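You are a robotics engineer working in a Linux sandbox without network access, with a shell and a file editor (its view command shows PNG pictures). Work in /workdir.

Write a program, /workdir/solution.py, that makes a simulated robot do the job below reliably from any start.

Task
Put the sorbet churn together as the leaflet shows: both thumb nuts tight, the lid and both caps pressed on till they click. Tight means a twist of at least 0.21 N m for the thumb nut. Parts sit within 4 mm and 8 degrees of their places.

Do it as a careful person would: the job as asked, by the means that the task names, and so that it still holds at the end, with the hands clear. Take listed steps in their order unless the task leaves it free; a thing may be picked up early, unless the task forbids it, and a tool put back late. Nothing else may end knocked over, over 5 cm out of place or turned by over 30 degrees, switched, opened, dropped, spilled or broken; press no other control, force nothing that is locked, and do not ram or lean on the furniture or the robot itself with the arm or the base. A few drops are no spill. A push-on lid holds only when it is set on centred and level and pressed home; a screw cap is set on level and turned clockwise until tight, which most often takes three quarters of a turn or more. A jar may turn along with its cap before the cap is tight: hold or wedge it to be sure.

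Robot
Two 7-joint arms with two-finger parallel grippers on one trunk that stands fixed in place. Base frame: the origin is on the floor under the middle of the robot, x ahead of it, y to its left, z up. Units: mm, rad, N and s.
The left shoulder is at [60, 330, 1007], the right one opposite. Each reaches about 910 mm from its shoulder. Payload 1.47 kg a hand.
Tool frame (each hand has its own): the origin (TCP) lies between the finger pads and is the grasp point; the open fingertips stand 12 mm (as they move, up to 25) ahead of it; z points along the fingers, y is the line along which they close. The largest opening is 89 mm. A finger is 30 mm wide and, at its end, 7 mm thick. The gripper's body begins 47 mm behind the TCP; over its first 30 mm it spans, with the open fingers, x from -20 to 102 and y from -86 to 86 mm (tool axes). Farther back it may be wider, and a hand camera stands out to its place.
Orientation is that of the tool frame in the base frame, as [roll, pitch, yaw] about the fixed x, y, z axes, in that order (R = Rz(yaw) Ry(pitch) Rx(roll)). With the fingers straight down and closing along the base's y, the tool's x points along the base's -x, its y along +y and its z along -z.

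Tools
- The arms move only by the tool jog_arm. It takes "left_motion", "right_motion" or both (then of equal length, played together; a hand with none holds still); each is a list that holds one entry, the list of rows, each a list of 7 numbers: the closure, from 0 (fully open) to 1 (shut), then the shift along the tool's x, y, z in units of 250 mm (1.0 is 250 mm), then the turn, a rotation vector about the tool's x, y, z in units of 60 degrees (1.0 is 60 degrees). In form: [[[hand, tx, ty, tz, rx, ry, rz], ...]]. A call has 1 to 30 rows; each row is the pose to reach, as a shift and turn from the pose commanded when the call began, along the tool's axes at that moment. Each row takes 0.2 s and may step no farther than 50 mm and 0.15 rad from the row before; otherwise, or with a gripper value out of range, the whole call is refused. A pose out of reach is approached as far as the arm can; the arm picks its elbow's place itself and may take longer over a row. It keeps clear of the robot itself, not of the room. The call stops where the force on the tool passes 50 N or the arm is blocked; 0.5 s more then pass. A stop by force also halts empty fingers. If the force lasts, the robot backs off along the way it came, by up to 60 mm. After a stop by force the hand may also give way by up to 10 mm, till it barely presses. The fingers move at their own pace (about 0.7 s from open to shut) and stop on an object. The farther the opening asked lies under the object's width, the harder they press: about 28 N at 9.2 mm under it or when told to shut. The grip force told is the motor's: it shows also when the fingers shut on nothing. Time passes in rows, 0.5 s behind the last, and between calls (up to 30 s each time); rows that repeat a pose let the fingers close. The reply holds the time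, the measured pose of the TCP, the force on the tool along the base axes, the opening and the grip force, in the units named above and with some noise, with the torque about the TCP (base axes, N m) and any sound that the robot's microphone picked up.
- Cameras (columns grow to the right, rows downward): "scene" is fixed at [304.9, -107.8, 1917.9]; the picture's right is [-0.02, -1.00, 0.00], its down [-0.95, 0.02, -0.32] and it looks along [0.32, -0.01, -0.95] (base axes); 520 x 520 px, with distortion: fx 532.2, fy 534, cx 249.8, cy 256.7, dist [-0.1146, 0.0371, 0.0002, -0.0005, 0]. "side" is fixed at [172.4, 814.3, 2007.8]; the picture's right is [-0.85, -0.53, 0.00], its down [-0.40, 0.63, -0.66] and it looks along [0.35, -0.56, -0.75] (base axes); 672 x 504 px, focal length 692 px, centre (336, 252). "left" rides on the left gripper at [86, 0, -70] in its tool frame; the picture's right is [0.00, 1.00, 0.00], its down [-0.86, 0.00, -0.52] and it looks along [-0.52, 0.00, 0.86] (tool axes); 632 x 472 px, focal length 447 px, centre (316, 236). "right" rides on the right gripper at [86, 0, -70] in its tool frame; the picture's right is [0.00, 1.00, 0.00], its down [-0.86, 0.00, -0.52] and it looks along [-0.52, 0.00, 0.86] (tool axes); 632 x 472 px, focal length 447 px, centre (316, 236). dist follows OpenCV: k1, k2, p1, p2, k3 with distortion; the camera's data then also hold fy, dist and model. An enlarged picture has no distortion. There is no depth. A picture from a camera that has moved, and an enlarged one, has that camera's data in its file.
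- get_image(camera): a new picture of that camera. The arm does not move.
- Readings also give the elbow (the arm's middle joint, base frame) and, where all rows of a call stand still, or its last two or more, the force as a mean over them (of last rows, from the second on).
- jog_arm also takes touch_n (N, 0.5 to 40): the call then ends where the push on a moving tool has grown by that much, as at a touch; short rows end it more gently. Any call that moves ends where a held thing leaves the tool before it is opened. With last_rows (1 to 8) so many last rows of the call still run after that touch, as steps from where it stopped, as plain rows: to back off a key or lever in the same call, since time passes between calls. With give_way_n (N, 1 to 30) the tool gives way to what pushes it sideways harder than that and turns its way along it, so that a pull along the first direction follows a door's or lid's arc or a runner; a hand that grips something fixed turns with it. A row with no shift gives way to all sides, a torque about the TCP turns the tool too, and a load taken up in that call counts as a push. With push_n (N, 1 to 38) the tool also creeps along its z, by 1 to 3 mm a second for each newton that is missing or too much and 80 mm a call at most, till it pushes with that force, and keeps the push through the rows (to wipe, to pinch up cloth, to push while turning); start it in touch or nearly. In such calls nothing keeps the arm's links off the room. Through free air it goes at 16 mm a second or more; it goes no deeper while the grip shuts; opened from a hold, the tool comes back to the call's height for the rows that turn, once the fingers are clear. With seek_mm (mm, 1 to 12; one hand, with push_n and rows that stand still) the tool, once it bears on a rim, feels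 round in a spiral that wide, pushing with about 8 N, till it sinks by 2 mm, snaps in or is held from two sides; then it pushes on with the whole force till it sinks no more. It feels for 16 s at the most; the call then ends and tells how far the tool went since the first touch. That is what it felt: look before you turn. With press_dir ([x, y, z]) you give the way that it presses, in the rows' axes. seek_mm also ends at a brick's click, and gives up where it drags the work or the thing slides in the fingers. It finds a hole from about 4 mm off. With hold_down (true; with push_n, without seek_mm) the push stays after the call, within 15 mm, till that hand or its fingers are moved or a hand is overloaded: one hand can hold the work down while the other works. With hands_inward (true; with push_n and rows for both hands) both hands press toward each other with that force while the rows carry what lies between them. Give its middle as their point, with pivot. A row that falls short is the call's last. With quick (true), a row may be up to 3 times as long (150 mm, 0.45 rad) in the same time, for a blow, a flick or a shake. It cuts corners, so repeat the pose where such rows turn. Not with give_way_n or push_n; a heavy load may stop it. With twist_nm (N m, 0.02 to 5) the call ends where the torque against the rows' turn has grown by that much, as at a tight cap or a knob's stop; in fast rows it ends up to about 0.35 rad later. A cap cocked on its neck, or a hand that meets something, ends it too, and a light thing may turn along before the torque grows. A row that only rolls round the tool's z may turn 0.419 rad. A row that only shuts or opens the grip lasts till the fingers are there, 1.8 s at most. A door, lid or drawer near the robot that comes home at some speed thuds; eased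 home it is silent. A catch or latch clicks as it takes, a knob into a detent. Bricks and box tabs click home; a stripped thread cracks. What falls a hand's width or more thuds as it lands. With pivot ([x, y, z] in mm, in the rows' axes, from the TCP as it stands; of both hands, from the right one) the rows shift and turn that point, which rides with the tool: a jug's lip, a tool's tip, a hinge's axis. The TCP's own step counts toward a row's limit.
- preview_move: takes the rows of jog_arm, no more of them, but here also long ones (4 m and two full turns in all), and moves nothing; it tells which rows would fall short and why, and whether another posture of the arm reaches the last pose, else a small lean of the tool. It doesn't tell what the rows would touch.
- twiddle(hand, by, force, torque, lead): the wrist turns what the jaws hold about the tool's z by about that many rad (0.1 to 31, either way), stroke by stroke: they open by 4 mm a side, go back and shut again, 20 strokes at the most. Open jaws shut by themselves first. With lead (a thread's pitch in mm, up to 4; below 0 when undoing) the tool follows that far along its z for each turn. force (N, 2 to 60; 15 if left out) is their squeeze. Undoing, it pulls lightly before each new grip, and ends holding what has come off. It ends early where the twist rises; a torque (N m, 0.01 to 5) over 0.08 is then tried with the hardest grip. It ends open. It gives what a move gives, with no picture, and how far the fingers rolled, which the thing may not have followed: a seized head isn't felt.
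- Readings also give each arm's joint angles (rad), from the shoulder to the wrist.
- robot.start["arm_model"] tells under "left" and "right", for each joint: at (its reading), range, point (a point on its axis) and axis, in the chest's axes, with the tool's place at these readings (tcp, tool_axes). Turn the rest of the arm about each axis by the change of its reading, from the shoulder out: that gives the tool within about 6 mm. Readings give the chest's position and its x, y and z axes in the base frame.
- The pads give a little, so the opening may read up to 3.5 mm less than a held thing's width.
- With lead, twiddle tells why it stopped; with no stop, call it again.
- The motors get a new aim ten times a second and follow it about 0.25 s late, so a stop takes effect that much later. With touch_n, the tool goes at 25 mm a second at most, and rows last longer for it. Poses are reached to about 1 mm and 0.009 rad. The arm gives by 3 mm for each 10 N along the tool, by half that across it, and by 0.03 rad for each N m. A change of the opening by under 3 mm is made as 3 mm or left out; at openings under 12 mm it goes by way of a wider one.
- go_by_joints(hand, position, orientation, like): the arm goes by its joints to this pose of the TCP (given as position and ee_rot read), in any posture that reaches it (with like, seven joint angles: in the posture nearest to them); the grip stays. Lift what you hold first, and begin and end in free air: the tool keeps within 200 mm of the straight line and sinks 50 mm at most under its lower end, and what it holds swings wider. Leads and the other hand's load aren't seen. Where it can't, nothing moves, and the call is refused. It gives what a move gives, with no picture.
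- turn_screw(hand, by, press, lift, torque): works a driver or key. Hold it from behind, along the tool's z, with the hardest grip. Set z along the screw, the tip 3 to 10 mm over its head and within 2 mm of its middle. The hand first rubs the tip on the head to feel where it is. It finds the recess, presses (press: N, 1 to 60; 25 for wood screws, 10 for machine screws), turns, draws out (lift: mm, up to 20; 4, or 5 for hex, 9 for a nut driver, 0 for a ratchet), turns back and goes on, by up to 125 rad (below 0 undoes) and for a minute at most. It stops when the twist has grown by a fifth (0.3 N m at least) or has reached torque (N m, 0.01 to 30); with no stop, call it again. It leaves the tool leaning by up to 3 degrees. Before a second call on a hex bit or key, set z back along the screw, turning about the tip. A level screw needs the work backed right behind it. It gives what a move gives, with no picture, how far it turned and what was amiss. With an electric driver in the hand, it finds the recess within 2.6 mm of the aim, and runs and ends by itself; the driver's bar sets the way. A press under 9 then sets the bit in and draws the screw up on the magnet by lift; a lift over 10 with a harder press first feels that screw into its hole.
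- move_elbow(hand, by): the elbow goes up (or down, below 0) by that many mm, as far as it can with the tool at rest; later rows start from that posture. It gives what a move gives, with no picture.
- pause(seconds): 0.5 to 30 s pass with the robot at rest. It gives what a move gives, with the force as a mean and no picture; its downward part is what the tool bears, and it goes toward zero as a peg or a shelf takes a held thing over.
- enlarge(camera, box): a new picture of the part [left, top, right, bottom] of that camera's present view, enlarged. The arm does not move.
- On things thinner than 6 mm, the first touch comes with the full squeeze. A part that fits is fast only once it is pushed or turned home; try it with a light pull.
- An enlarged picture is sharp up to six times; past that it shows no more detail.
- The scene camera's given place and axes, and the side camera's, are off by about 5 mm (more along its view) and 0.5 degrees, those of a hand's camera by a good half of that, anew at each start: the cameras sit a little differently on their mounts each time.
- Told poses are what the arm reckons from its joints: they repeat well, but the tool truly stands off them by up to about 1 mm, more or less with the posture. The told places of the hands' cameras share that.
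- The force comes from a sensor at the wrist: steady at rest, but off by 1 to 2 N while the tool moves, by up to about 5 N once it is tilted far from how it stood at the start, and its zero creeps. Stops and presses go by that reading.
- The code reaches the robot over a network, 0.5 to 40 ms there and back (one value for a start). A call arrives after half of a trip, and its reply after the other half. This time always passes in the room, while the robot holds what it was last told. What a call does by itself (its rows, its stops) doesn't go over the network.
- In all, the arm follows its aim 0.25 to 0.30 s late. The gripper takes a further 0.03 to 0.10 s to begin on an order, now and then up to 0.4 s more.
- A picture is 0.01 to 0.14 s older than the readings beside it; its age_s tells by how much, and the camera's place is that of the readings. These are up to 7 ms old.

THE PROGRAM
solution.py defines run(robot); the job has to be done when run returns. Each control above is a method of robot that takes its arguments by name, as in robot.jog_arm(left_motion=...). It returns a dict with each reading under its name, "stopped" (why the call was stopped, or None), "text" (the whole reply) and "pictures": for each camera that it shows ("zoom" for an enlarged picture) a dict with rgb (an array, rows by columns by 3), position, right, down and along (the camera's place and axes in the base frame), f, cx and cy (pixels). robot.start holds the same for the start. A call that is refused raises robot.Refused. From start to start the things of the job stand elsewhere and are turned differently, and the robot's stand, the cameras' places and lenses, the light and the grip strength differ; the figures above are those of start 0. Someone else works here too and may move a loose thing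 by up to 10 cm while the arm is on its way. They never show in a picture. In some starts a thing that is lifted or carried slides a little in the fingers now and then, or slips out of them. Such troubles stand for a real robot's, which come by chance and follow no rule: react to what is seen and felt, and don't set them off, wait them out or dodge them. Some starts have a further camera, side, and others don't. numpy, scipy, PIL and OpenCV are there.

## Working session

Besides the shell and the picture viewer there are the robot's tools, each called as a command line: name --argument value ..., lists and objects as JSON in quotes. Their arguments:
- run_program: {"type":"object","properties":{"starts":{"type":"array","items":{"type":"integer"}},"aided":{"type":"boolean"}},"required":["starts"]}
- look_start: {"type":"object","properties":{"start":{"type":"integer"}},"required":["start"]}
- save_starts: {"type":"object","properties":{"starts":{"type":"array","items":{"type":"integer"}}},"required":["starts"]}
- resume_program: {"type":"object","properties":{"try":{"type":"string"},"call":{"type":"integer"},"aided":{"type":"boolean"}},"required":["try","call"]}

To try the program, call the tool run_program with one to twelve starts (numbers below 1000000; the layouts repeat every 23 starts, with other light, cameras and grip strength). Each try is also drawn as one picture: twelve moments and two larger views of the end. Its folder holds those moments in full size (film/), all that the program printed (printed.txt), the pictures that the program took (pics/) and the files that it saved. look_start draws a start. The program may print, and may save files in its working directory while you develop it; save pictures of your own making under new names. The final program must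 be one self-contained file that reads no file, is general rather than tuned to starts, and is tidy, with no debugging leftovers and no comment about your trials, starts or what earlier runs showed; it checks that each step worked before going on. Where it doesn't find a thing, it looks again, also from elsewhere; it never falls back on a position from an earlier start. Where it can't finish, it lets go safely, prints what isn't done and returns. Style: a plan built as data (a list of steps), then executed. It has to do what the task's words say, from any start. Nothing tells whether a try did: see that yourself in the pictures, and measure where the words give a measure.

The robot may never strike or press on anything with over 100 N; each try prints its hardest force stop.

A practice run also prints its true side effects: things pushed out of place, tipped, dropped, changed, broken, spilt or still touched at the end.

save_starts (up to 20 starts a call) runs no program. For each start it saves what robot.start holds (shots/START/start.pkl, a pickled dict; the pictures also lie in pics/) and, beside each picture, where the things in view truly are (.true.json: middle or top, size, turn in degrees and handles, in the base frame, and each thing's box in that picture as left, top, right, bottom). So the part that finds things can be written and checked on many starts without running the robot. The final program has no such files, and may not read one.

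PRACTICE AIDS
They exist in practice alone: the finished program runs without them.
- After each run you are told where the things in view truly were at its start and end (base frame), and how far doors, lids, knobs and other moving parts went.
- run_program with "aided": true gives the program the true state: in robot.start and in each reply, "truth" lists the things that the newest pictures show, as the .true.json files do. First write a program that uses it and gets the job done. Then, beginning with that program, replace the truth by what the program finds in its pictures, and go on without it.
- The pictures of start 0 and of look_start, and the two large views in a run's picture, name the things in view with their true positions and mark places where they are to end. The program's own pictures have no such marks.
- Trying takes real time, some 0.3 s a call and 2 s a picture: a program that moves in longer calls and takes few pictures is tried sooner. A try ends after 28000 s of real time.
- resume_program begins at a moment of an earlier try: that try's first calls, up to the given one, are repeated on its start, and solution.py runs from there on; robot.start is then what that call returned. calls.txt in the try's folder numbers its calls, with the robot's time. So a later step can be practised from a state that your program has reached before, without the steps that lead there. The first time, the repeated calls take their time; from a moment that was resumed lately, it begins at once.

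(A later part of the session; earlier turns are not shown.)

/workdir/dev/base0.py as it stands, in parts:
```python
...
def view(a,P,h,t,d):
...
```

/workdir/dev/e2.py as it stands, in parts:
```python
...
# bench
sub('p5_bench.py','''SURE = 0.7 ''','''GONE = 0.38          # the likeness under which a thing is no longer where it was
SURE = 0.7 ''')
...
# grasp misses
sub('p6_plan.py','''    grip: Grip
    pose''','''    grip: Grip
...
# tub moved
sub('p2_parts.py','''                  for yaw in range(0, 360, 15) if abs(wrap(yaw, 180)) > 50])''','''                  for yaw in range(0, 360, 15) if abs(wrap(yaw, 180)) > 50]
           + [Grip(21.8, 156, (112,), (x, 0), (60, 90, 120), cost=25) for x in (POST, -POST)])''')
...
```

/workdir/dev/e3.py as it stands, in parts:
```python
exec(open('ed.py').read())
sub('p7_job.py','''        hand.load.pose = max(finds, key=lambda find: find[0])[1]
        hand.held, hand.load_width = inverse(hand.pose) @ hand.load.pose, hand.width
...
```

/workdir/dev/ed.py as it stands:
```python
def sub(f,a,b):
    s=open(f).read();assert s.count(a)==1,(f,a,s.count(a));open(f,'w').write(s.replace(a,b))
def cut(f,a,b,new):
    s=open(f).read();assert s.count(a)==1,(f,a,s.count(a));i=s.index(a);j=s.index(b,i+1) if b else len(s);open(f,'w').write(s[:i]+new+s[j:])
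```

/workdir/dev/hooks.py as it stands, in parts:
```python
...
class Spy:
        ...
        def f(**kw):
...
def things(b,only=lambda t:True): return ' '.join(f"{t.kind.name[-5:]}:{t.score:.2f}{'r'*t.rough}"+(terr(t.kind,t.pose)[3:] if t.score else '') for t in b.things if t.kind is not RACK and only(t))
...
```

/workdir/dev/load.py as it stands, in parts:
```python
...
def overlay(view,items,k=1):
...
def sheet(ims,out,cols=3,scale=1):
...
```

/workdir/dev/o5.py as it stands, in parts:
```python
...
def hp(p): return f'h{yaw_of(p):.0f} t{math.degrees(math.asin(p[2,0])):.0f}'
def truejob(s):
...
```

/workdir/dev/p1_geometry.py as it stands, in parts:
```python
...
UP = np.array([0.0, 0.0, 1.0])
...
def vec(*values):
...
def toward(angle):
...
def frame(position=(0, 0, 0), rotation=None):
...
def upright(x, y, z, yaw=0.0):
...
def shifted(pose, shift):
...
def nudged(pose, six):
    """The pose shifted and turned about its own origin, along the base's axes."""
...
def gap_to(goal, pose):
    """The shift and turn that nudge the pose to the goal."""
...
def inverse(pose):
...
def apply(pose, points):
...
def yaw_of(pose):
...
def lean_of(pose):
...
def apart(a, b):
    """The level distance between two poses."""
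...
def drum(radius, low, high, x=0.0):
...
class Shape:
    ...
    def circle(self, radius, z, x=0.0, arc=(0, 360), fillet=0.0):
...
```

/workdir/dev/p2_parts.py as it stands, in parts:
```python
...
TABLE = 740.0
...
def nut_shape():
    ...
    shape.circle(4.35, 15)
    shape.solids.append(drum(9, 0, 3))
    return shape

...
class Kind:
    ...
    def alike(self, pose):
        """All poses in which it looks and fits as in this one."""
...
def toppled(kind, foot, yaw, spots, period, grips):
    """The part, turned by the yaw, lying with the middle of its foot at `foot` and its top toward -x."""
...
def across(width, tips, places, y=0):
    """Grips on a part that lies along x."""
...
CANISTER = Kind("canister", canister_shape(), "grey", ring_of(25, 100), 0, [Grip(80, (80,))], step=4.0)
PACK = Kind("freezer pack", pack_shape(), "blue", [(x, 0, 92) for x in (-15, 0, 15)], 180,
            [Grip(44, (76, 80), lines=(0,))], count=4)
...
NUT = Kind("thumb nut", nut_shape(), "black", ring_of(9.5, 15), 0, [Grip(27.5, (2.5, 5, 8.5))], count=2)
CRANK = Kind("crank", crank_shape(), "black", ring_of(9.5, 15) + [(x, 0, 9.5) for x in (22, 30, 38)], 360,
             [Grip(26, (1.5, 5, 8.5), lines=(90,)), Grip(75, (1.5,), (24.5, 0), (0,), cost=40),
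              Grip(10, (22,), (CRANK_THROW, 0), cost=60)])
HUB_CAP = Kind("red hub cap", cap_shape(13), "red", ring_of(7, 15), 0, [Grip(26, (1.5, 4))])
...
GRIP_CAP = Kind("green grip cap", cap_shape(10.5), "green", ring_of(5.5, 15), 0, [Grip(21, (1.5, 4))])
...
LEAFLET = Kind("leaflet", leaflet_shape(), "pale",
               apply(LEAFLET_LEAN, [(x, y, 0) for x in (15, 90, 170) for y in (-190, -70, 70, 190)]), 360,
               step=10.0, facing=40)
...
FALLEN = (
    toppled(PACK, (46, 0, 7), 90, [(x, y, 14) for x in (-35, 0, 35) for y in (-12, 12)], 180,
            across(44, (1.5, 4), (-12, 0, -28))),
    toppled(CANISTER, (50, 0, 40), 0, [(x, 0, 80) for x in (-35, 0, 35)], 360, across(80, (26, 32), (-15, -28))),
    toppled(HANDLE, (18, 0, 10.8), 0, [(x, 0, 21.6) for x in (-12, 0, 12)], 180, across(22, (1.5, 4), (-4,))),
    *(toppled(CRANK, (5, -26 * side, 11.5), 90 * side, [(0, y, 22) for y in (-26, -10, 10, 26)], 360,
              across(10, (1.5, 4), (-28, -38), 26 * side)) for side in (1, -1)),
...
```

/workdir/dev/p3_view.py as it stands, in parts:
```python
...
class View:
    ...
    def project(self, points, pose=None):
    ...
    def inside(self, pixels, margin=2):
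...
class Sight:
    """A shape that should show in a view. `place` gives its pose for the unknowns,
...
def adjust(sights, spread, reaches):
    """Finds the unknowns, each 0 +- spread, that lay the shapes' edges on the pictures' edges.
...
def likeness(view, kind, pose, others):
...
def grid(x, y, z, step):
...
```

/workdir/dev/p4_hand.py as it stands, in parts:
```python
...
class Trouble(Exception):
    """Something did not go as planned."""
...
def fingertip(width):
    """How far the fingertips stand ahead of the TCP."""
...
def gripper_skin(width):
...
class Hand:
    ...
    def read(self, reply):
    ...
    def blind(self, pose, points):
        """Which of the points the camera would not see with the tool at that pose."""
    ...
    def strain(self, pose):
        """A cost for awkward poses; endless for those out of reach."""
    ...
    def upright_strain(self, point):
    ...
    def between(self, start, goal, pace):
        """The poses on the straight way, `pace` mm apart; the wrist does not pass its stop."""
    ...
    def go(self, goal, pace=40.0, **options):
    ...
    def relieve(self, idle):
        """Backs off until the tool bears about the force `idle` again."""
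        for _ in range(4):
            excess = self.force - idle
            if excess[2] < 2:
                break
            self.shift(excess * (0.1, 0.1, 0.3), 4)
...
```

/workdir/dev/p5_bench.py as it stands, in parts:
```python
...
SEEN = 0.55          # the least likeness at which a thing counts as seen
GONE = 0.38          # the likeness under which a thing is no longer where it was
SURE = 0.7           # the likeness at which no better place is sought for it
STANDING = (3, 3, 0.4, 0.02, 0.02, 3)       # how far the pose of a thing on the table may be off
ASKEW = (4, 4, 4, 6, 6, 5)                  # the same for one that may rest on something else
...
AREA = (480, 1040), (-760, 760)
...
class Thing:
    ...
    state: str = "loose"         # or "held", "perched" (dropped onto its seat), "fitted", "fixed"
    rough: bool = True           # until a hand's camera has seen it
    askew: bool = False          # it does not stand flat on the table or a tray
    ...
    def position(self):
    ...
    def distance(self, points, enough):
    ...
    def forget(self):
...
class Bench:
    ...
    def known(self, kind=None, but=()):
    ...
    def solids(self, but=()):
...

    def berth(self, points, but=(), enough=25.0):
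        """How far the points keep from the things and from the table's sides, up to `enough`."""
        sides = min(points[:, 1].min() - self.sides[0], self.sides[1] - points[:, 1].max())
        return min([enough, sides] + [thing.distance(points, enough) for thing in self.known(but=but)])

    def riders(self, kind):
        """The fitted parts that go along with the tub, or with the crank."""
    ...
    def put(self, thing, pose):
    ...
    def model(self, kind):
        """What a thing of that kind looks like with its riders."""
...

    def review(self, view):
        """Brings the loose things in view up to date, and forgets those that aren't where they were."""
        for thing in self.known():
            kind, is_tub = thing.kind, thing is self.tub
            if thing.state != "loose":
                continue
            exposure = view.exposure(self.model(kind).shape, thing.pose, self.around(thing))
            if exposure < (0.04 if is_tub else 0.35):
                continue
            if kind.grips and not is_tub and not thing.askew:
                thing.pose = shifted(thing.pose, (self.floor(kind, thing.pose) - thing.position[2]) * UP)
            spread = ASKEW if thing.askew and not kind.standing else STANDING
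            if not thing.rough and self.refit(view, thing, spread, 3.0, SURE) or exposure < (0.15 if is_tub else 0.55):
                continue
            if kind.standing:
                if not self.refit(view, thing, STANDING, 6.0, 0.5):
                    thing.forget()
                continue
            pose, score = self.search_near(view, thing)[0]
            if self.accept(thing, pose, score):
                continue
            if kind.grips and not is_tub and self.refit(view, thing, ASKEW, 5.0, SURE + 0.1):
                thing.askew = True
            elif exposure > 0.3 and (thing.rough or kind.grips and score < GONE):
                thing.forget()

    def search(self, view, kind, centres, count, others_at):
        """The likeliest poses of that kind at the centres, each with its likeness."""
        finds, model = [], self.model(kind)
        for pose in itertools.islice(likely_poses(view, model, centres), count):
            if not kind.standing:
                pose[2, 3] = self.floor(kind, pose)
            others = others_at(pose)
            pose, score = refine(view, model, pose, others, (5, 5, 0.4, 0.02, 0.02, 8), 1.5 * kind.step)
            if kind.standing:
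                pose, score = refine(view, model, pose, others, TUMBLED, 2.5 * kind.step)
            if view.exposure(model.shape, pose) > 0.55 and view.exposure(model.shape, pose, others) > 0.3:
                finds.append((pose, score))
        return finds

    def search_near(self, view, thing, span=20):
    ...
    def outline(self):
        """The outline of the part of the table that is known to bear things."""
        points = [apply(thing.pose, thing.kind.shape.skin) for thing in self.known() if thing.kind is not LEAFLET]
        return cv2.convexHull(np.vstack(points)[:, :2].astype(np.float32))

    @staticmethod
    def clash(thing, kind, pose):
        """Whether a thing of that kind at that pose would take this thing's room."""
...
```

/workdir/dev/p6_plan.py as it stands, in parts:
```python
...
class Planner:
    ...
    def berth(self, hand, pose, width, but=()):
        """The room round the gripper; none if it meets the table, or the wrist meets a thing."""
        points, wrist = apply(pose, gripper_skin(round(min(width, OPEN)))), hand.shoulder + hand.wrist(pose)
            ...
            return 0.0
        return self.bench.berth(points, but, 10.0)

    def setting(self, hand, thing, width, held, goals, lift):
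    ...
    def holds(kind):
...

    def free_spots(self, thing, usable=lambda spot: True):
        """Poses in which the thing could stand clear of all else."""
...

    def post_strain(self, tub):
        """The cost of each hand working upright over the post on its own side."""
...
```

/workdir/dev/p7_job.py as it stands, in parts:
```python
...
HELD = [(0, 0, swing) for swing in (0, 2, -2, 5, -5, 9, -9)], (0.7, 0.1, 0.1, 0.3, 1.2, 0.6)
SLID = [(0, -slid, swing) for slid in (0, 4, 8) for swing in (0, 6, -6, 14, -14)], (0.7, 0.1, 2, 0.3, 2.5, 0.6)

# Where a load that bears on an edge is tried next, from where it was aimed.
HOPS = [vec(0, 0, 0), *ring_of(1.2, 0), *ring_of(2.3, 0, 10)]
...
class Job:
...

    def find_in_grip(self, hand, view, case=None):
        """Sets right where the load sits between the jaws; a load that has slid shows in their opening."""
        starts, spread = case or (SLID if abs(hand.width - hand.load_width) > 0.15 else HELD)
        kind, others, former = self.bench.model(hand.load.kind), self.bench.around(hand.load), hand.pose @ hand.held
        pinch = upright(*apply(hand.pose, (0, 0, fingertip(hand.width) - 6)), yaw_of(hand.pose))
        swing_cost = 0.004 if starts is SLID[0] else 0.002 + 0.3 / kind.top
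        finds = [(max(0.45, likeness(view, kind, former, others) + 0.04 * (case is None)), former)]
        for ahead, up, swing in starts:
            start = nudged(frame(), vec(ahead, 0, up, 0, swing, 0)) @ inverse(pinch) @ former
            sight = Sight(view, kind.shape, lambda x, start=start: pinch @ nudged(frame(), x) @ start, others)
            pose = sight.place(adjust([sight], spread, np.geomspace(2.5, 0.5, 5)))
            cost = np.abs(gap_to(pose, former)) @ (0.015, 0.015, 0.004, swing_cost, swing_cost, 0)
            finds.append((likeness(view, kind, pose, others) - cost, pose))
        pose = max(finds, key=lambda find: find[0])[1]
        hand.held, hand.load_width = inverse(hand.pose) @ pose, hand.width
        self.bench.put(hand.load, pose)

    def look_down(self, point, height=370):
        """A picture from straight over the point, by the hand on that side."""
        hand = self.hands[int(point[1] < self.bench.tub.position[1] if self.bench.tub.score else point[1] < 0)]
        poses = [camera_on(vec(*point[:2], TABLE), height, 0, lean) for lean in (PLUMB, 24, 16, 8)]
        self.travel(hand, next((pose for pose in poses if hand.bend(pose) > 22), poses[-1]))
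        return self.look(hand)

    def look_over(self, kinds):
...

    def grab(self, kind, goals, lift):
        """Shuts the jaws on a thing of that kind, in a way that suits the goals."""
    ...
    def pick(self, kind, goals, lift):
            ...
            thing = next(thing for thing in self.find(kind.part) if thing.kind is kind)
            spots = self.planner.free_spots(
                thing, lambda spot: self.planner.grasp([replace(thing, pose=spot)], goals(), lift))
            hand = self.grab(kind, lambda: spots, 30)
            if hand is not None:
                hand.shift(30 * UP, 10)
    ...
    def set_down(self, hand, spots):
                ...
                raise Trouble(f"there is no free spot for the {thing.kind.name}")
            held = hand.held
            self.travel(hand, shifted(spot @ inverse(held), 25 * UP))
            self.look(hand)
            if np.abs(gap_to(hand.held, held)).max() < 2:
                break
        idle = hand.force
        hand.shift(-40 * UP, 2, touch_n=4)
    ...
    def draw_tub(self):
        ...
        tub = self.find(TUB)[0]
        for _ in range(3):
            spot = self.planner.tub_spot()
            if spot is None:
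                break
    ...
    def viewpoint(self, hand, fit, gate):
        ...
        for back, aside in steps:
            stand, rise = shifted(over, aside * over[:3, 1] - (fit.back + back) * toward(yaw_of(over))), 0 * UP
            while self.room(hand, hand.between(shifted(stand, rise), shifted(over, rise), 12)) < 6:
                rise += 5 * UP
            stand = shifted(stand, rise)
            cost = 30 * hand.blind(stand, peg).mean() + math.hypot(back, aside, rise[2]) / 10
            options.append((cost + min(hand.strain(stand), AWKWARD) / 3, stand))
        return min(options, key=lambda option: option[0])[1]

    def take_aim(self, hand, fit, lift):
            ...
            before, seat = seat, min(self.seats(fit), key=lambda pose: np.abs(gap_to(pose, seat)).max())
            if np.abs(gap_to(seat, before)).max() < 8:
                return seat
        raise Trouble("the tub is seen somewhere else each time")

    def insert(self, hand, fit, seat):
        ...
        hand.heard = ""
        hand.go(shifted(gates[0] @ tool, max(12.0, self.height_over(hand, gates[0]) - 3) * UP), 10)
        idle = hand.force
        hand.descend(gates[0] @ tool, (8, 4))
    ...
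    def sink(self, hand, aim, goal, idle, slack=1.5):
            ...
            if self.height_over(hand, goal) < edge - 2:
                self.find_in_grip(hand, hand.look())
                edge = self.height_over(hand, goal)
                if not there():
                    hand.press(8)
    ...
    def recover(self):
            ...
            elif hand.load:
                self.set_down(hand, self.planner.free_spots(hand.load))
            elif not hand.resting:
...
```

View /workdir/dev/t.png

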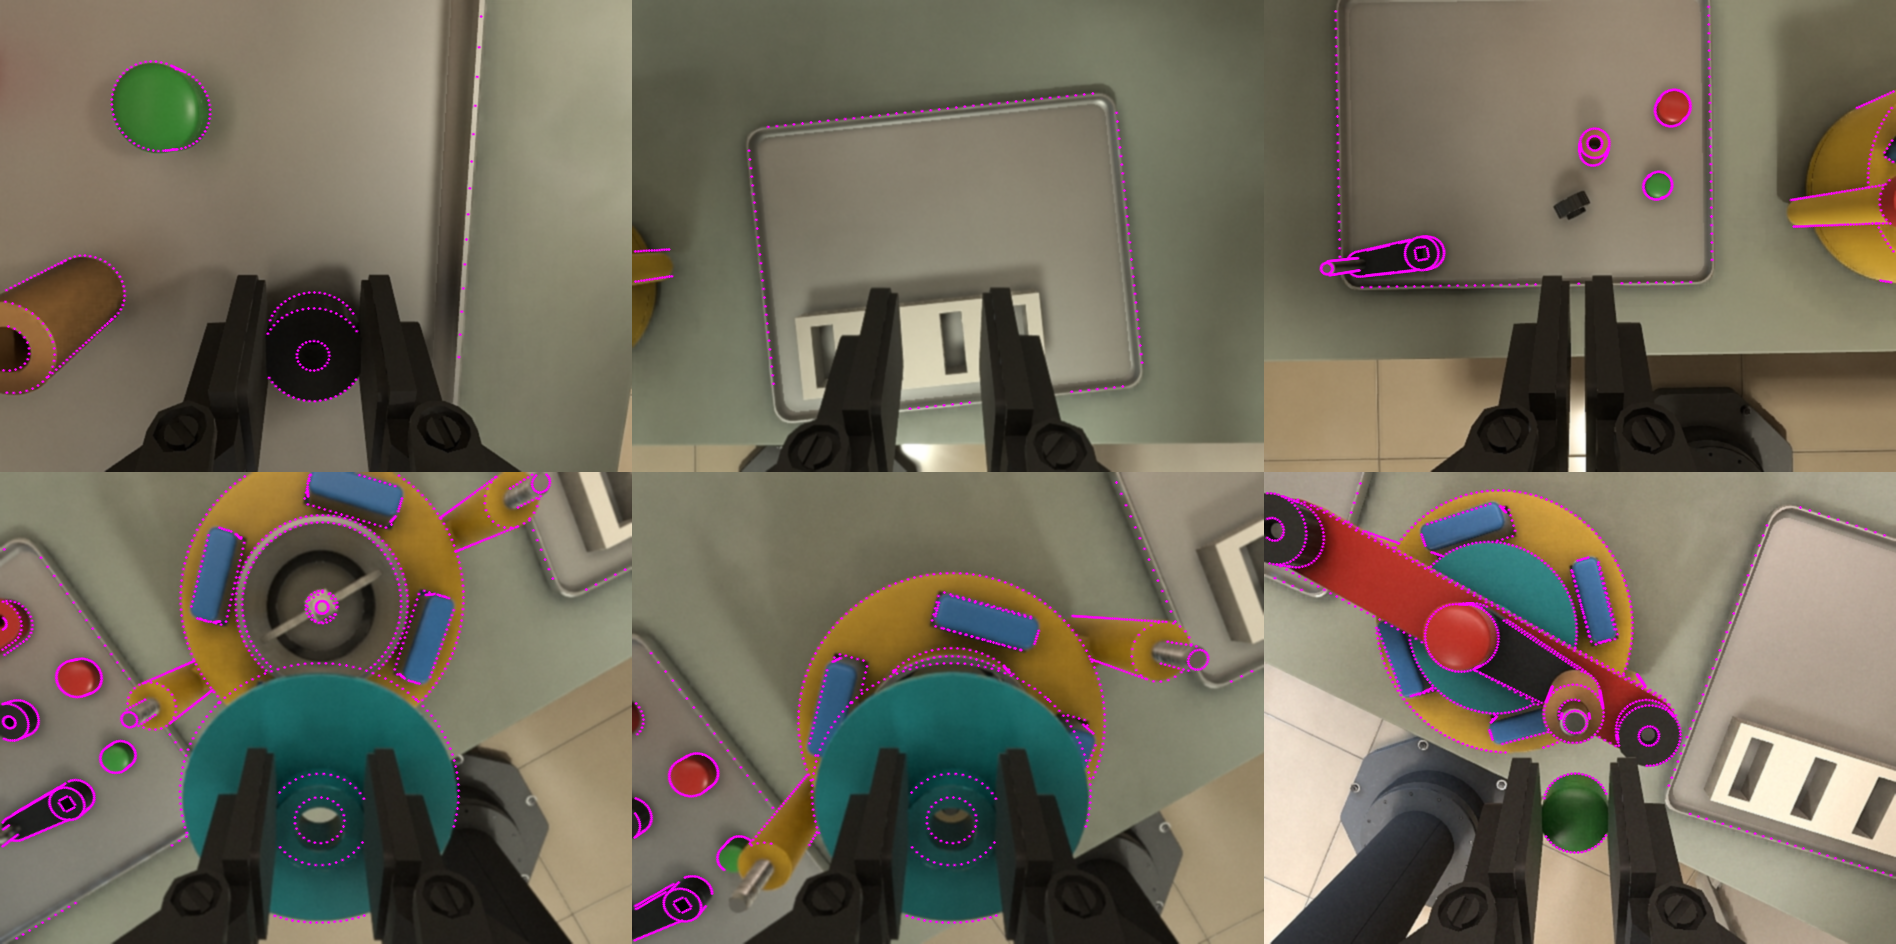

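```bash
cd /workdir/dev; cat > t.py <<'E'
exec(open('ed.py').read())
# sides only in the planner
cut('p5_bench.py','''    def berth(self, points, but=(), enough=25.0):''','''    def riders''','''    def berth(self, points, but=(), enough=25.0):
        """How far the points keep from the things, up to `enough`."""
        return min([enough] + [thing.distance(points, enough) for thing in self.known(but=but)])

''')
sub('p6_plan.py','''        return self.bench.berth(points, but, 10.0)
''','''        right, left = self.bench.sides
        return min(self.bench.berth(points, but, 10.0), points[:, 1].min() - right, left - points[:, 1].max())
''')
sub('p6_plan.py','''"""The room round the gripper; none if it meets the table, or the wrist meets a thing."""''',
 '''"""The room round the gripper, over the table's width; none if it meets the table or the wrist a thing."""''')
# review
cut('p5_bench.py','''    def review(self, view):''','''    def search(self''','''    def review(self, view):
        """Brings the loose things in view up to date, and forgets those that aren't where they were."""
        for thing in self.known():
            if thing.state != "loose":
                continue
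            exposure = view.exposure(self.model(thing.kind).shape, thing.pose, self.around(thing))
            to_confirm, to_doubt = (0.04, 0.15) if thing is self.tub else (0.35, 0.55)
            if exposure < to_confirm:
                continue
            self.settle(thing, view.eye)
            spread = ASKEW if thing.askew and not thing.kind.standing else STANDING
            if (thing.rough or not self.refit(view, thing, spread, 3.0, SURE)) and exposure > to_doubt:
                if not self.relocate(view, thing) and exposure > 0.3:
                    thing.forget()
            self.settle(thing, view.eye)

    def settle(self, thing, eye):
        """Stands a part on its floor; one that is askew is only drawn out of it, along the line of sight."""
        if thing.kind.grips and thing is not self.tub:
            floor = self.floor(thing.kind, thing.pose)
            sunk = floor - apply(thing.pose, thing.kind.shape.skin)[:, 2].min()
            if thing.askew and sunk > 0:
                thing.pose = shifted(thing.pose, sunk * (eye - thing.position) / (eye - thing.position)[2])
            thing.askew &= lean_of(thing.pose) > 4 or thing.position[2] > floor + 2
            if not thing.askew:
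                thing.pose = upright(*thing.position[:2], floor, yaw_of(thing.pose))

    def relocate(self, view, thing):
        """Seeks a thing that isn't just where it was; tells whether it is still thereabouts."""
        if thing.kind.standing:
            return self.refit(view, thing, STANDING, 6.0, 0.5)
        small = bool(thing.kind.grips) and thing is not self.tub
        pose, score = self.search_near(view, thing)[0]
        if any(apart(pose, twin.pose) < 15 for twin in self.known(thing.kind, but=[thing])):
            return False
        moved = small and apart(pose, thing.pose) > 6
        if self.accept(thing, pose, score, SURE if moved else SEEN):
            return True
        if small and self.refit(view, thing, ASKEW, 5.0, SURE + 0.1):
            thing.askew = True
            return True
        if thing.rough or thing.kind.grips and score < GONE:
            return False
        thing.rough = moved
        return True

''')
sub('p5_bench.py','''    rough: bool = True           # until a hand's camera has seen it''','''    rough: bool = True           # until a hand's camera has seen it clearly''')
# in the grip
sub('p7_job.py','''# Where a load that bears''','''JOLTED = (list(itertools.product((0, 4, -4, 8, -8), (0, -4, -8, -12), (0, 7, -7, 15, -15, 25, -25, 40, -40))),
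          (1.5, 0.1, 2, 0.3, 3, 0.6))

# Where a load that bears''')
sub('p7_job.py','''(0.7, 0.1, 2, 0.3, 2.5, 0.6)

JOLTED''','''(0.7, 0.1, 2, 0.3, 2.5, 0.6)
JOLTED''')
cut('p7_job.py','''    def find_in_grip(self''','''    def look_down''','''    def find_in_grip(self, hand, view, case=None):
        """Sets right where the load sits between the jaws; a load that has slid mostly shows in their opening."""
        kind, others, former = self.bench.model(hand.load.kind), self.bench.around(hand.load), hand.pose @ hand.held
        pinch = upright(*apply(hand.pose, (0, 0, fingertip(hand.width) - 6)), yaw_of(hand.pose))

        def fits(starts, spread, costs):
            for ahead, up, swing in starts:
                start = nudged(frame(), vec(ahead, 0, up, 0, swing, 0)) @ inverse(pinch) @ former
                sight = Sight(view, kind.shape, lambda x, start=start: pinch @ nudged(frame(), x) @ start, others)
                pose = sight.place(adjust([sight], spread, np.geomspace(2.5, 0.5, 5)))
                yield likeness(view, kind, pose, others) - np.abs(gap_to(pose, former)) @ costs, pose

        chosen = case or (SLID if abs(hand.width - hand.load_width) > 0.15 else HELD)
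        swing_cost = 0.004 if chosen is SLID else 0.002 + 0.3 / kind.top
        finds = [(likeness(view, kind, former, others) + 0.04 * (case is None), former),
                 *fits(*chosen, (0.015, 0.015, 0.004, swing_cost, swing_cost, 0))]
        score, pose = max(finds, key=lambda find: find[0])
        if score < 0.45:
            wide = fits(*JOLTED, (0.002, 0.002, 0.002, 0.002, 0.002, 0)) if case is None else ()
            pose = max([(0.6, former), *wide], key=lambda find: find[0])[1]
        hand.held, hand.load_width = inverse(hand.pose) @ pose, hand.width
        self.bench.put(hand.load, pose)

''')
sub('p7_job.py','''            stand, rise = shifted(over, aside * over[:3, 1] - (fit.back + back) * toward(yaw_of(over))), 0 * UP
            while self.room(hand, hand.between(shifted(stand, rise), shifted(over, rise), 12)) < 6:
                rise += 5 * UP
            stand = shifted(stand, rise)
            cost = 30 * hand.blind(stand, peg).mean() + math.hypot(back, aside, rise[2]) / 10
''','''            stand, rise = shifted(over, aside * over[:3, 1] - (fit.back + back) * toward(yaw_of(over))), 0
            way = hand.between(stand, over, 12) + [stand]
            while any(self.room(hand, [shifted(pose, (rise - slid) * UP) for pose in way]) < 5 for slid in (0, 10)):
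                rise += 5
            stand = shifted(stand, rise * UP)
            cost = 30 * hand.blind(stand, peg).mean() + math.hypot(back, aside, rise) / 10
''')
sub('p7_job.py','''        for _ in range(3):
            seat, _ = self.planner.setting(hand, hand.load, hand.width, hand.held, self.seats(fit), lift)
''','''        for _ in range(4):
            held = hand.held
            seat, _ = self.planner.setting(hand, hand.load, hand.width, held, self.seats(fit), lift)
''')
sub('p7_job.py','''            if np.abs(gap_to(seat, before)).max() < 8:
                return seat
        raise Trouble("the tub is seen somewhere else each time")''','''            if max(np.abs(gap_to(seat, before)).max(), np.abs(gap_to(hand.held, held)).max()) < 8:
                return seat
        raise Trouble(f"the {fit.kind.name} or its seat is seen somewhere else each time")''')
sub('p7_job.py','''        hand.go(shifted(gates[0] @ tool, max(12.0, self.height_over(hand, gates[0]) - 3) * UP), 10)
''','''        hand.go(shifted(gates[0] @ tool, max(12.0, self.height_over(hand, gates[0])) * UP), 10)
''')
sub('p7_job.py','''                self.find_in_grip(hand, hand.look())
                edge = self.height_over(hand, goal)
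''','''                held = hand.held
                self.find_in_grip(hand, hand.look())
                if np.abs(gap_to(hand.held, held))[3:].max() > 10:
                    return False
                edge = self.height_over(hand, goal)
''')
E
python3 t.py; cat > g3.py <<'E'
exec(open('rp.py').read())
class R: start=start(0)
def ingrip(run,call):
    D=dev(run);v=min(D['views'],key=lambda v:abs(v['call']-call));view,b,_,v=replay(run,call,D)
    job=Job(R);job.bench=b;i=int(v['hand']=='right');h=job.hands[i];d=v['before']['hands'][i]
    h.lens,h.held,h.load_width=d[0],d[4],d[5];h.load=b.things[d[3]];h.pose,h.width=v['pose'],v['width'];k=h.load.kind;before=h.pose@h.held;t0=time.time()
    job.find_in_grip(h,view);p=h.load.pose
    c=lambda p:apply(p,(24.5 if k is CRANK else 0,0,k.top/2));x=min(v['truth'],key=lambda x:np.linalg.norm(c(before)-x['centre']))
    print(run,call,k.name,f'{likeness(view,k,p,b.around(h.load)):.2f}','err',c(before)-x['centre'],'->',c(p)-x['centre'],f"T{x['tilt']}/{lean_of(p):.0f} {time.time()-t0:.0f}s",flush=True)
for run,call in [('026_start111',280),('026_start111',285),('026_start132',324),('026_start132',332),('026_start131',719),('026_start107',290),('022_start16',520),('022_start16',842),('022_start16',849),('022_start16',885),('022_start23',889),('021_start41',593),('021_start32',1048)]:
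    try: ingrip(run,call)
    except Exception as e: print(run,call,repr(e))
E
python3 g3.py
```

```text
026_start111 280 freezer pack 0.83 err [12.94 -7.55 -1.39] -> [  1.15  -0.26 -10.94] T19/13 14s
026_start111 285 freezer pack 0.78 err [ 35.61 -21.11 -23.81] -> [ 26.66 -15.73 -29.33] T68/16 11s
026_start132 324 lid 0.77 err [ 3.48 -2.24  1.54] -> [ 0.65 -0.43 -1.32] T4/3 13s
026_start132 332 lid 0.76 err [ 3.21 -1.56  1.44] -> [ 0.41  0.19 -0.56] T4/4 14s
026_start131 719 wooden grip 0.96 err [ 1.03  0.03 -2.35] -> [-0.4   1.01 -1.36] T2/3 11s
026_start107 290 paddle 0.45 err [-0.05 -0.02 -0.48] -> [-0.05 -0.02 -0.48] T1/0 1s
022_start16 520 thumb nut 0.89 err [ 1.53 -1.25 -4.94] -> [-1.76  0.62 -1.35] T0/1 10s
022_start16 842 wooden grip 0.81 err [ 0.78 -0.41 -5.57] -> [-0.39  0.77 -0.77] T1/1 12s
022_start16 849 wooden grip 0.66 err [ 0.45 -0.09 -5.98] -> [-0.93  1.27 -1.83] T1/0 13s
022_start16 885 green grip cap 0.48 err [-1.51  2.32 -3.64] -> [-1.51  2.32 -3.64] T2/2 0s
022_start23 889 green grip cap 0.92 err [-2.53 -0.86 -6.3 ] -> [-1.04 -0.15 -1.65] T24/23 10s
021_start41 593 thumb nut 0.21 err [0.39 1.71 3.62] -> [0.39 1.71 3.62] T26/0 11s
021_start32 1048 thumb nut 0.34 err [-0.6   1.03  0.58] -> [-0.6   1.03  0.58] T2/0 13s
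```

```bash
cd /workdir/dev; cat > t.py <<'E'
exec(open('ed.py').read())
cut('p7_job.py','''        finds = [(likeness(view, kind, former, others) + 0.04''','''        hand.held, hand.load_width = inverse(hand.pose) @ pose, hand.width''','''        finds = [(max(0.45, likeness(view, kind, former, others) + 0.04 * (case is None)), former),
                 *fits(*chosen, (0.015, 0.015, 0.004, swing_cost, swing_cost, 0))]
        if case is None and max(score for score, _ in finds) < 0.55:
            finds += [(score - 0.15, pose) for score, pose in fits(*JOLTED, (0.002, 0.002, 0.003, 0.002, 0.002, 0))]
        pose = max(finds, key=lambda find: find[0])[1]
''')
sub('p2_parts.py','''    shape.solids.append(drum(9, 0, 3))
''','''    shape.solids.append(drum(7.5, 0, 3))
    shape.circle(7.5, 0)
''')
sub('p2_parts.py','''    *(toppled(CRANK''','''    toppled(NUT, (7.5, 0, 13.6), 0, [(x, y, 26) for x in (-5, 2) for y in (-5, 5)], 360, across(27, (2, 5), (-1.5,))),
    toppled(HUB_CAP, (7.5, 0, 13), 0, [(x, y, 25) for x in (-2, 5) for y in (-5, 5)], 360, across(26, (2, 5), (0,))),
    toppled(GRIP_CAP, (7.5, 0, 10.5), 0, [(x, y, 20) for x in (-2, 5) for y in (-4, 4)], 360, across(21, (2,), (0,))),
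    *(toppled(CRANK''')
E
python3 t.py; sed -i 's/^for run,call in .*/for run,call in eval(sys.argv[1]):/' g3.py; (python3 g3.py "[('026_start111',280),('026_start107',290),('022_start12',318),('022_start16',885),('024_start54',625),('022_start23',697),('021_start41',581)]" > g3.out &) ; cat > t.py <<'E'
exec(open('rp.py').read())
D=dev('026_start118');ims=[];k=[f for f in FALLEN if f.part is NUT][0]
for v in D['views']:
    x=[x for x in v['truth'] if x['name']=='thumb nut' and x['tilt']>60]
    if x and v['call']<720 and v['hand']=='left':
        view,b0,b,_=replay('026_start118',v['call'],D);c=vec(*x[0]['centre']);px=view.project(c)
        if view.inside(px,30) and len(ims)<8:
            t0=time.time();f=sorted(b.finds_in(view,k),key=lambda f:-f.score)
            print(v['call'],c,[(t.position.round(1).tolist(),round(yaw_of(t.pose)),round(t.score,2)) for t in f[:4]],f'{time.time()-t0:.0f}s')
            im=overlay(view,[(k.shape,t.pose) for t in f[:1]],6);i,j=(px*6).astype(int);ims.append(im[j-150:j+150,i-150:i+150])
sheet(ims,'t.png',4)
E
python3 t.py; cat g3.out
```

```text
445 [631. 283. 757.] [] 3s
457 [631. 283. 757.] [([633.2, 283.6, 745.2], -154, 0.95), ([634.6, 284.0, 744.4], 25, 0.81), ([576.5, 447.1, 740.0], -1, 0.67), ([576.4, 448.2, 743.6], 176, 0.61)] 3s
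461 [631. 283. 757.] [([633.1, 283.7, 743.0], -154, 0.9), ([573.2, 420.2, 742.9], -174, 0.82), ([574.7, 433.8, 737.3], 5, 0.75), ([573.7, 415.9, 741.6], -174, 0.74)] 2s
500 [631. 283. 757.] [([630.4, 283.8, 743.1], -154, 0.79), ([630.6, 284.0, 743.1], 30, 0.59)] 2s
511 [631. 283. 757.] [([630.1, 284.3, 743.3], -154, 0.77), ([630.4, 285.0, 742.5], 31, 0.58)] 3s
522 [631. 283. 757.] [([630.5, 284.2, 743.6], -154, 0.76), ([630.8, 284.7, 743.0], 30, 0.56)] 3s
530 [631. 283. 757.] [([633.4, 284.2, 742.3], -152, 0.9), ([575.3, 429.6, 737.9], 6, 0.73), ([571.1, 442.3, 743.1], -175, np.float64(0.71)), ([573.6, 422.0, 738.3], -180, 0.71)] 3s
537 [631. 283. 757.] [([631.3, 283.4, 742.6], -153, 0.75), ([631.6, 283.8, 742.1], 29, 0.64)] 3s
026_start111 280 freezer pack 0.83 err [12.94 -7.55 -1.39] -> [  1.15  -0.26 -10.94] T19/13 12s
```

View /workdir/dev/t.png

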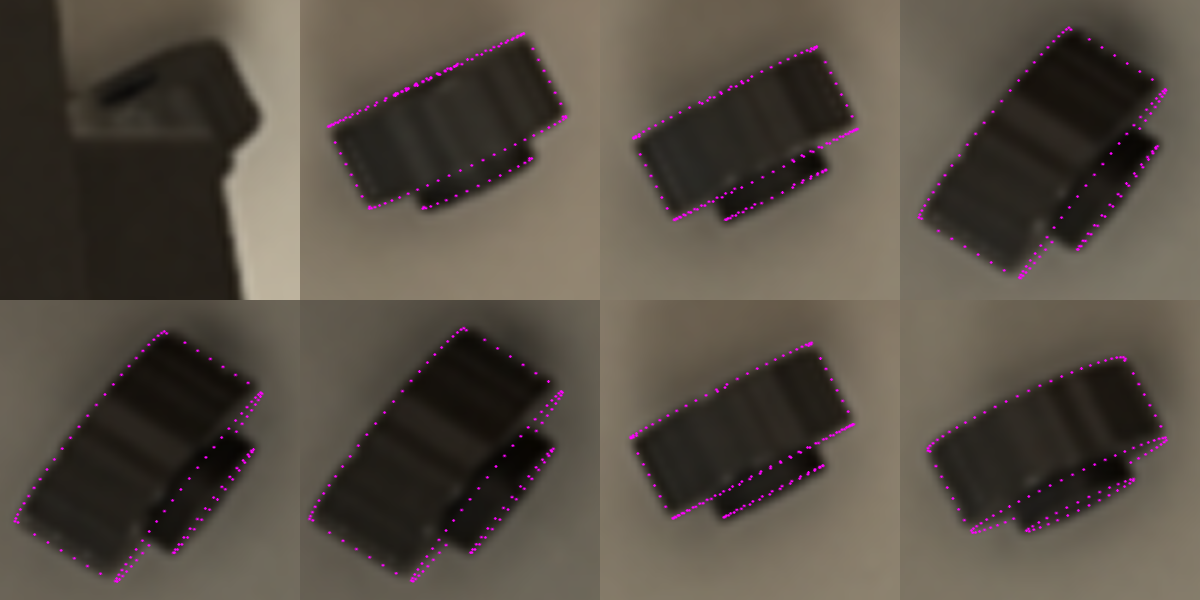

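```bash
cd /workdir/dev; cat g3.out; cat > t.py <<'E'
exec(open('ed.py').read())
cut('p5_bench.py','''        points = [apply(thing.pose, thing.kind.shape.skin) for thing in self.known() if thing.kind is not LEAFLET]''','''    @staticmethod
    def clash''','''        points = np.vstack([apply(thing.pose, thing.kind.shape.skin) for thing in self.known()])
        return cv2.convexHull(points[points[:, 2] < TABLE + 30, :2].astype(np.float32))

''')
cut('p6_plan.py','''    def free_spots(self''','''    def post_strain''','''    def free_spots(self, thing, hand, usable=lambda spot: True):
        """Poses in that hand's reach in which the thing could stand clear of all else."""
        outline, spots, chosen, tried = self.bench.outline(), [], [], []
        radius = np.abs(thing.kind.shape.bounds)[:, :2].max()
        for point in grid(*AREA, 0, 25):
            inside = cv2.pointPolygonTest(outline, tuple(point[:2]), True)
            if inside > min(radius, 40) and hand.upright_strain(point + 780 * UP) < 20:
                for yaw in range(0, thing.kind.period or 45, 45):
                    pose = upright(*point[:2], self.bench.floor(thing.kind, frame(point)), yaw)
                    berth = self.bench.berth(apply(pose, thing.kind.shape.skin), [thing], 45.0)
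                    if berth > 12:
                        spots.append((apart(pose, thing.pose) / 10 - berth, pose))
        for _, pose in sorted(spots, key=lambda spot: spot[0]):
            if len(chosen) < 3 and len(tried) < 60 and all(np.abs(gap_to(pose, other)).max() > 40 for other in tried):
                tried.append(pose)
                chosen += [pose] * bool(usable(pose))
        return [alike for pose in chosen for alike in thing.kind.alike(pose)]

    def standing_spots(self, thing):
        """Free spots at which a hand could stand the fallen thing up."""
        kind, grip, spots = thing.kind, thing.kind.grips[0], []
        held = inverse(hold_pose(grip, 90, grip.tips[0], 60, 0)) @ kind.rest
        for hand in self.hands:
            spots += self.free_spots(replace(thing, kind=kind.standing), hand, lambda spot, hand=hand: self.setting(
                hand, thing, grip.width, held, kind.standing.alike(spot), 30)[1] < 12)
        return spots

    def staging_spots(self, thing, goals, lift):
        """Free spots to which the thing can be taken, and from there to one of the goals."""
        first = self.grasp([thing], [thing.pose], 30)
        return first and self.free_spots(thing, first.hand, lambda spot: (
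            self.grasp([replace(thing, pose=spot)], goals, lift, ignored=[thing])
            and self.grasp([thing], thing.kind.alike(spot), 30)))

''')
sub('p6_plan.py',', goals, lift, ignored=[thing])',', goals, lift)')
sub('p7_job.py','''            spots = self.planner.free_spots(
                thing, lambda spot: self.planner.grasp([replace(thing, pose=spot)], goals(), lift))
            hand = self.grab(kind, lambda: spots, 30)
            if hand is not None:''','''            spots = self.planner.staging_spots(thing, goals(), lift)
            hand = self.grab(kind, lambda: spots, 30) if spots else None
            if hand is not None:''')
sub('p7_job.py','self.planner.free_spots(hand.load))','self.planner.free_spots(hand.load, hand))')
E
python3 t.py; cat > f4.py <<'E'
exec(open('o5.py').read().split("if __name__")[0])
def scene(s,upto):
    job=truejob(s);b=job.bench;P=job.planner
    D=pickle.load(open(sorted(glob.glob(f'../runs/02[246]_start*/dev.pkl'))[0],'rb'))
    return job
exec(open('rp.py').read())
class R: start=start(0)
STEP={'canister':'canister into','freezer pack':'freezer pack 2','thumb nut':'left thumb nut onto','crank':'crank onto','red hub cap':'red cap','wooden grip':'wooden','green grip cap':'green cap'}
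runs=[r[8:] for r in sorted(glob.glob('../runs/026_*'))]
rng=np.random.default_rng(int(sys.argv[1]))
for run in runs[int(sys.argv[1])::2]:
  D=dev(run)
  for kind in FALLEN[:-1]:
    d=[d for n,d in D['states'].values() if n.startswith(STEP[kind.name])]
    if not d: continue
    b=bench(d[0]);job=Job(R);job.bench=job.planner.bench=b;P=job.planner
    thing=[t for t in b.known(kind.part) if t.state=='loose'][0];home=thing.position.copy();thing.kind=kind
    for _ in range(500):
        p=home+rng.normal(0,25,3)+(b.tub.position-home)*rng.uniform(0,.8)*(kind.part in(PACK,CANISTER))
        pose=upright(*p[:2],b.floor(kind,frame(p)),rng.uniform(0,360))
        if b.berth(apply(pose,kind.shape.skin),[thing])>1: break
    thing.pose=pose;t0=time.time()
    spots=P.standing_spots(thing);goals=[s@inverse(kind.rest) for s in spots]
    g=P.grasp([thing],goals,30);out=g and f'direct {g.hand.name} {hp(g.pose)}'
    if not g:
        st=P.staging_spots(thing,goals,30)
        out='NO GRIP' if st is None else f'staged {st[0][:2,3].round()} {yaw_of(st[0]):.0f}' if st else 'NO STAGE'
    print(run[9:],kind.name,pose[:2,3].round(),round(yaw_of(pose)),'stand',len({tuple(s[:2,3]) for s in spots}),out,f'{time.time()-t0:.0f}s',flush=True)
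E
(timeout 500 python3 f4.py 0 > f4a.out 2>&1 &); timeout 500 python3 f4.py 1 > f4b.out 2>&1; cat f4a.out f4b.out
```

```text
026_start111 280 freezer pack 0.83 err [12.94 -7.55 -1.39] -> [  1.15  -0.26 -10.94] T19/13 12s
026_start107 290 paddle 0.45 err [-0.05 -0.02 -0.48] -> [-0.05 -0.02 -0.48] T1/0 17s
022_start12 318 paddle 0.51 err [ 0.18 -0.28  3.92] -> [ 0.18 -0.28  3.92] T0/0 2s
022_start16 885 green grip cap 1.00 err [-1.51  2.32 -3.64] -> [-0.26  1.22 -1.19] T2/0 11s
024_start54 625 crank 0.53 err [-0.89  0.02  1.05] -> [-0.89  0.02  1.05] T1/0 1s
106 freezer pack [ 590. -123.] -8 stand 4 NO GRIP 9s
106 canister [ 740. -351.] -17 stand 1 NO STAGE 19s
106 wooden grip [677. 261.] 112 stand 6 staged [730. 265.] 90 28s
106 thumb nut [734. 234.] -147 stand 0 NO STAGE 9s
106 red hub cap [743. 169.] 103 stand 0 NO STAGE 10s
106 green grip cap [688. 154.] 166 stand 0 NO STAGE 10s
106 crank [666. 230.] 71 stand 5 staged [755. 265.] -45 24s
110 freezer pack [ 573. -118.] 43 stand 4 direct left h43 t36 6s
110 canister [ 773. -351.] -30 stand 1 NO STAGE 8s
110 wooden grip [691. 311.] 71 stand 6 staged [705. 415.] 90 47s
110 thumb nut [721. 245.] -75 stand 0 NO STAGE 10s
110 red hub cap [711. 220.] 118 stand 0 NO STAGE 11s
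110 green grip cap [655. 203.] 129 stand 0 NO STAGE 9s
110 crank [641. 289.] -87 stand 6 direct left h-87 t42 10s
116 freezer pack [ 635. -152.] 7 stand 6 NO GRIP 6s
116 canister [ 721. -299.] -14 stand 1 NO STAGE 12s
116 wooden grip [597. 227.] -86 stand 6 NO GRIP 4s
116 thumb nut [666. 292.] 88 stand 0 NO STAGE 10s
116 red hub cap [685. 190.] -79 stand 0 NO STAGE 11s
116 green grip cap [662. 204.] -132 stand 0 NO STAGE 9s
116 crank [608. 276.] 137 stand 6 NO GRIP 12s
120 freezer pack [ 638. -151.] 155 stand 5 NO GRIP 4s
120 canister [ 799. -402.] -102 stand 0 NO GRIP 1s
120 wooden grip [752. 395.] 30 stand 6 staged [680. 340.] 90 24s
120 thumb nut [704. 258.] -70 stand 0 NO STAGE 8s
120 red hub cap [698. 186.] -101 stand 0 NO STAGE 9s
120 green grip cap [661. 163.] -29 stand 0 NO STAGE 8s
107 freezer pack [ 664. -319.] -86 stand 5 NO GRIP 11s
107 canister [ 725. -369.] -175 stand 0 NO STAGE 15s
107 wooden grip [834. 215.] 157 stand 6 NO GRIP 2s
107 thumb nut [645. 217.] -64 stand 0 NO GRIP 2s
107 red hub cap [704.  51.] 129 stand 0 NO GRIP 3s
107 green grip cap [650. 161.] -41 stand 0 NO STAGE 9s
107 crank [621. 191.] 123 stand 6 staged [680. 190.] -90 22s
111 freezer pack [ 618. -107.] 148 stand 4 NO GRIP 5s
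111 canister [ 749. -325.] -161 stand 0 NO GRIP 2s
118 freezer pack [ 674. -109.] 11 stand 6 NO GRIP 6s
118 canister [ 728. -347.] 164 stand 1 NO STAGE 13s
118 thumb nut [604. 268.] -91 stand 0 NO STAGE 11s
122 freezer pack [ 612. -189.] 76 stand 4 direct right h76 t30 6s
122 canister [ 743. -394.] 13 stand 0 NO STAGE 10s
122 wooden grip [848. 310.] 39 stand 6 staged [730. 190.] 90 31s
122 thumb nut [699. 182.] 165 stand 0 NO STAGE 9s
122 red hub cap [697.  97.] 13 stand 0 NO GRIP 3s
122 green grip cap [712. 104.] -64 stand 0 NO STAGE 10s
122 crank [627. 152.] 86 stand 6 direct right h-94 t-12 14s
131 freezer pack [ 581. -209.] 19 stand 5 NO GRIP 6s
131 canister [ 740. -408.] 133 stand 0 NO STAGE 11s
131 wooden grip [630. 227.] 56 stand 6 direct left h56 t54 3s
131 thumb nut [615. 309.] 31 stand 0 NO STAGE 9s
131 red hub cap [745.  95.] 64 stand 0 NO STAGE 9s
131 green grip cap [637. 113.] -65 stand 0 NO STAGE 8s
131 crank [617. 232.] -21 stand 6 staged [730. 190.] 45 21s
62 freezer pack [ 714. -164.] -106 stand 6 NO GRIP 5s
62 canister [ 741. -421.] 43 stand 0 NO STAGE 9s
62 wooden grip [654. 246.] -141 stand 6 staged [655. 190.] 90 27s
62 thumb nut [613. 315.] 86 stand 0 NO STAGE 9s
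62 red hub cap [694.  87.] 146 stand 0 NO STAGE 9s
62 green grip cap [612. 111.] 35 stand 0 NO STAGE 9s
62 crank [622. 184.] -166 stand 6 staged [705. 165.] -90 25s
```

```bash
cd /workdir/dev; cat > f5.py <<'E'
exec(open('rp.py').read())
import collections
class R: start=start(0)
runs=[r[8:] for r in sorted(glob.glob('../runs/026_*'))]
rng=np.random.default_rng(int(sys.argv[1]));kind=FALLEN[0]
for run in runs[int(sys.argv[1])::2]:
  D=dev(run)
  for step in '134':
    b=bench([d for n,d in D['states'].values() if n.startswith('freezer pack '+step)][0]);job=Job(R);job.bench=job.planner.bench=b;P=job.planner
    thing=max([t for t in b.known(PACK) if t.state=='loose'],key=lambda t:t.position[1]);home=thing.position.copy();thing.kind=kind
    for _ in range(500):
        p=home+rng.normal(0,35,3)+(b.tub.position-home)*rng.uniform(0,.8)
        pose=upright(*p[:2],b.floor(kind,frame(p)),rng.uniform(0,360))
        if b.berth(apply(pose,kind.shape.skin),[thing])>1 and p[0]>570: break
    thing.pose=pose;res={}
    for name,grips in (('old',kind.grips),('ends',across(44,(1.5,4,8),(-42,-34,34,42)))):
        k=replace(kind,grips=grips);best=(-9,'')
        for hold in P.holds(k):
            for a in k.alike(pose):
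                tool=a@hold_pose(*hold);hs=[h for h in job.hands if h.strain(tool)<AWKWARD]
                if hs and best[0]<10:
                    pts=apply(tool,gripper_skin(50));be=P.berth(hs[0],tool,50,[thing])
                    if be>best[0]: best=(round(float(be),1),min(b.known(but=[thing]),key=lambda t:t.distance(pts,12)).kind.name)
        res[name]=best
    print(run[9:],step,pose[:2,3].round(),round(yaw_of(pose)),res,flush=True)
E
(timeout 500 python3 f5.py 0 > f4a.out 2>&1 &); timeout 500 python3 f5.py 1 > f4b.out 2>&1; sleep 5; cat f4a.out f4b.out
```

```text
106 1 [574. -92.] -8 {'old': (-9, ''), 'ends': (-1.8, 'canister')}
106 3 [ 689. -129.] 48 {'old': (-9, ''), 'ends': (0.0, 'tub')}
106 4 [ 572. -153.] 66 {'old': (3.2, 'freezer pack'), 'ends': (10.0, 'tray')}
110 1 [ 662. -107.] 7 {'old': (-9, ''), 'ends': (-5.3, 'tub')}
110 3 [ 622. -119.] 9 {'old': (6.0, 'tray'), 'ends': (8.4, 'tray')}
110 4 [ 601. -108.] 18 {'old': (10.0, 'tray'), 'ends': (10.0, 'tray')}
116 1 [ 634. -156.] 8 {'old': (-1.5, 'rack'), 'ends': (1.9, 'tray')}
116 3 [677. -83.] -164 {'old': (0.0, 'tub'), 'ends': (0.0, 'tub')}
116 4 [ 692. -295.] 160 {'old': (8.2, 'paddle'), 'ends': (10.0, 'tub')}
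120 1 [ 634. -145.] 155 {'old': (-9, ''), 'ends': (-9, '')}
120 3 [ 622. -152.] 80 {'old': (10.0, 'canister'), 'ends': (2.0, 'tray')}
120 4 [ 607. -178.] 2 {'old': (2.1, 'tray'), 'ends': (8.2, 'tray')}
126 1 [ 604. -251.] 11 {'old': (6.8, 'tub'), 'ends': (10.0, 'tub')}
126 3 [ 580. -259.] 33 {'old': (10.0, 'tub'), 'ends': (10.0, 'tub')}
126 4 [ 670. -272.] -163 {'old': (8.4, 'tray'), 'ends': (9.6, 'tub')}
132 1 [ 686. -132.] 20 {'old': (-9, ''), 'ends': (0.0, 'tub')}
132 3 [ 705. -384.] 30 {'old': (10.0, 'tub'), 'ends': (10.0, 'tub')}
132 4 [ 691. -359.] -117 {'old': (10.0, 'paddle'), 'ends': (10.0, 'tub')}
126 wooden grip [615. 184.] -6 stand 6 staged [630. 140.] 90 23s
126 thumb nut [600. 203.] -73 stand 0 NO STAGE 17s
126 red hub cap [687.  42.] 96 stand 0 NO STAGE 10s
126 green grip cap [606.  38.] 145 stand 0 NO GRIP 2s
107 1 [ 669. -214.] 9 {'old': (-1.1, 'tray'), 'ends': (-5.6, 'rack')}
107 3 [ 658. -246.] 90 {'old': (0.0, 'tub'), 'ends': (0.0, 'tub')}
107 4 [ 575. -155.] -1 {'old': (-1.1, 'tray'), 'ends': (8.2, 'tray')}
111 1 [ 583. -119.] -145 {'old': (2.3, 'tray'), 'ends': (7.6, 'tray')}
111 3 [ 739. -322.] -34 {'old': (-0.3, 'paddle'), 'ends': (10.0, 'tray')}
111 4 [ 698. -298.] -79 {'old': (0.0, 'rack'), 'ends': (1.9, 'rack')}
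118 1 [593. -92.] 143 {'old': (0.0, 'tub'), 'ends': (0.0, 'tub')}
118 3 [573. -83.] -35 {'old': (0.0, 'tub'), 'ends': (7.4, 'tub')}
118 4 [ 596. -107.] 21 {'old': (6.9, 'tray'), 'ends': (4.6, 'tub')}
122 1 [ 598. -197.] -55 {'old': (9.8, 'tub'), 'ends': (3.9, 'tray')}
122 3 [ 586. -197.] -27 {'old': (0.2, 'tub'), 'ends': (7.1, 'tub')}
122 4 [761. -90.] -80 {'old': (-9, ''), 'ends': (-9, '')}
131 1 [ 596. -196.] -9 {'old': (-1.4, 'tub'), 'ends': (8.9, 'tub')}
131 3 [ 610. -192.] 164 {'old': (-9, ''), 'ends': (0.0, 'tub')}
131 4 [ 575. -178.] 137 {'old': (-2.9, 'tub'), 'ends': (0.0, 'tub')}
62 1 [ 593. -205.] -4 {'old': (7.4, 'tray'), 'ends': (10.0, 'tray')}
62 3 [ 579. -205.] 27 {'old': (0.5, 'tray'), 'ends': (-0.7, 'tray')}
62 4 [ 618. -312.] -105 {'old': (0.0, 'tub'), 'ends': (0.0, 'canister')}
```

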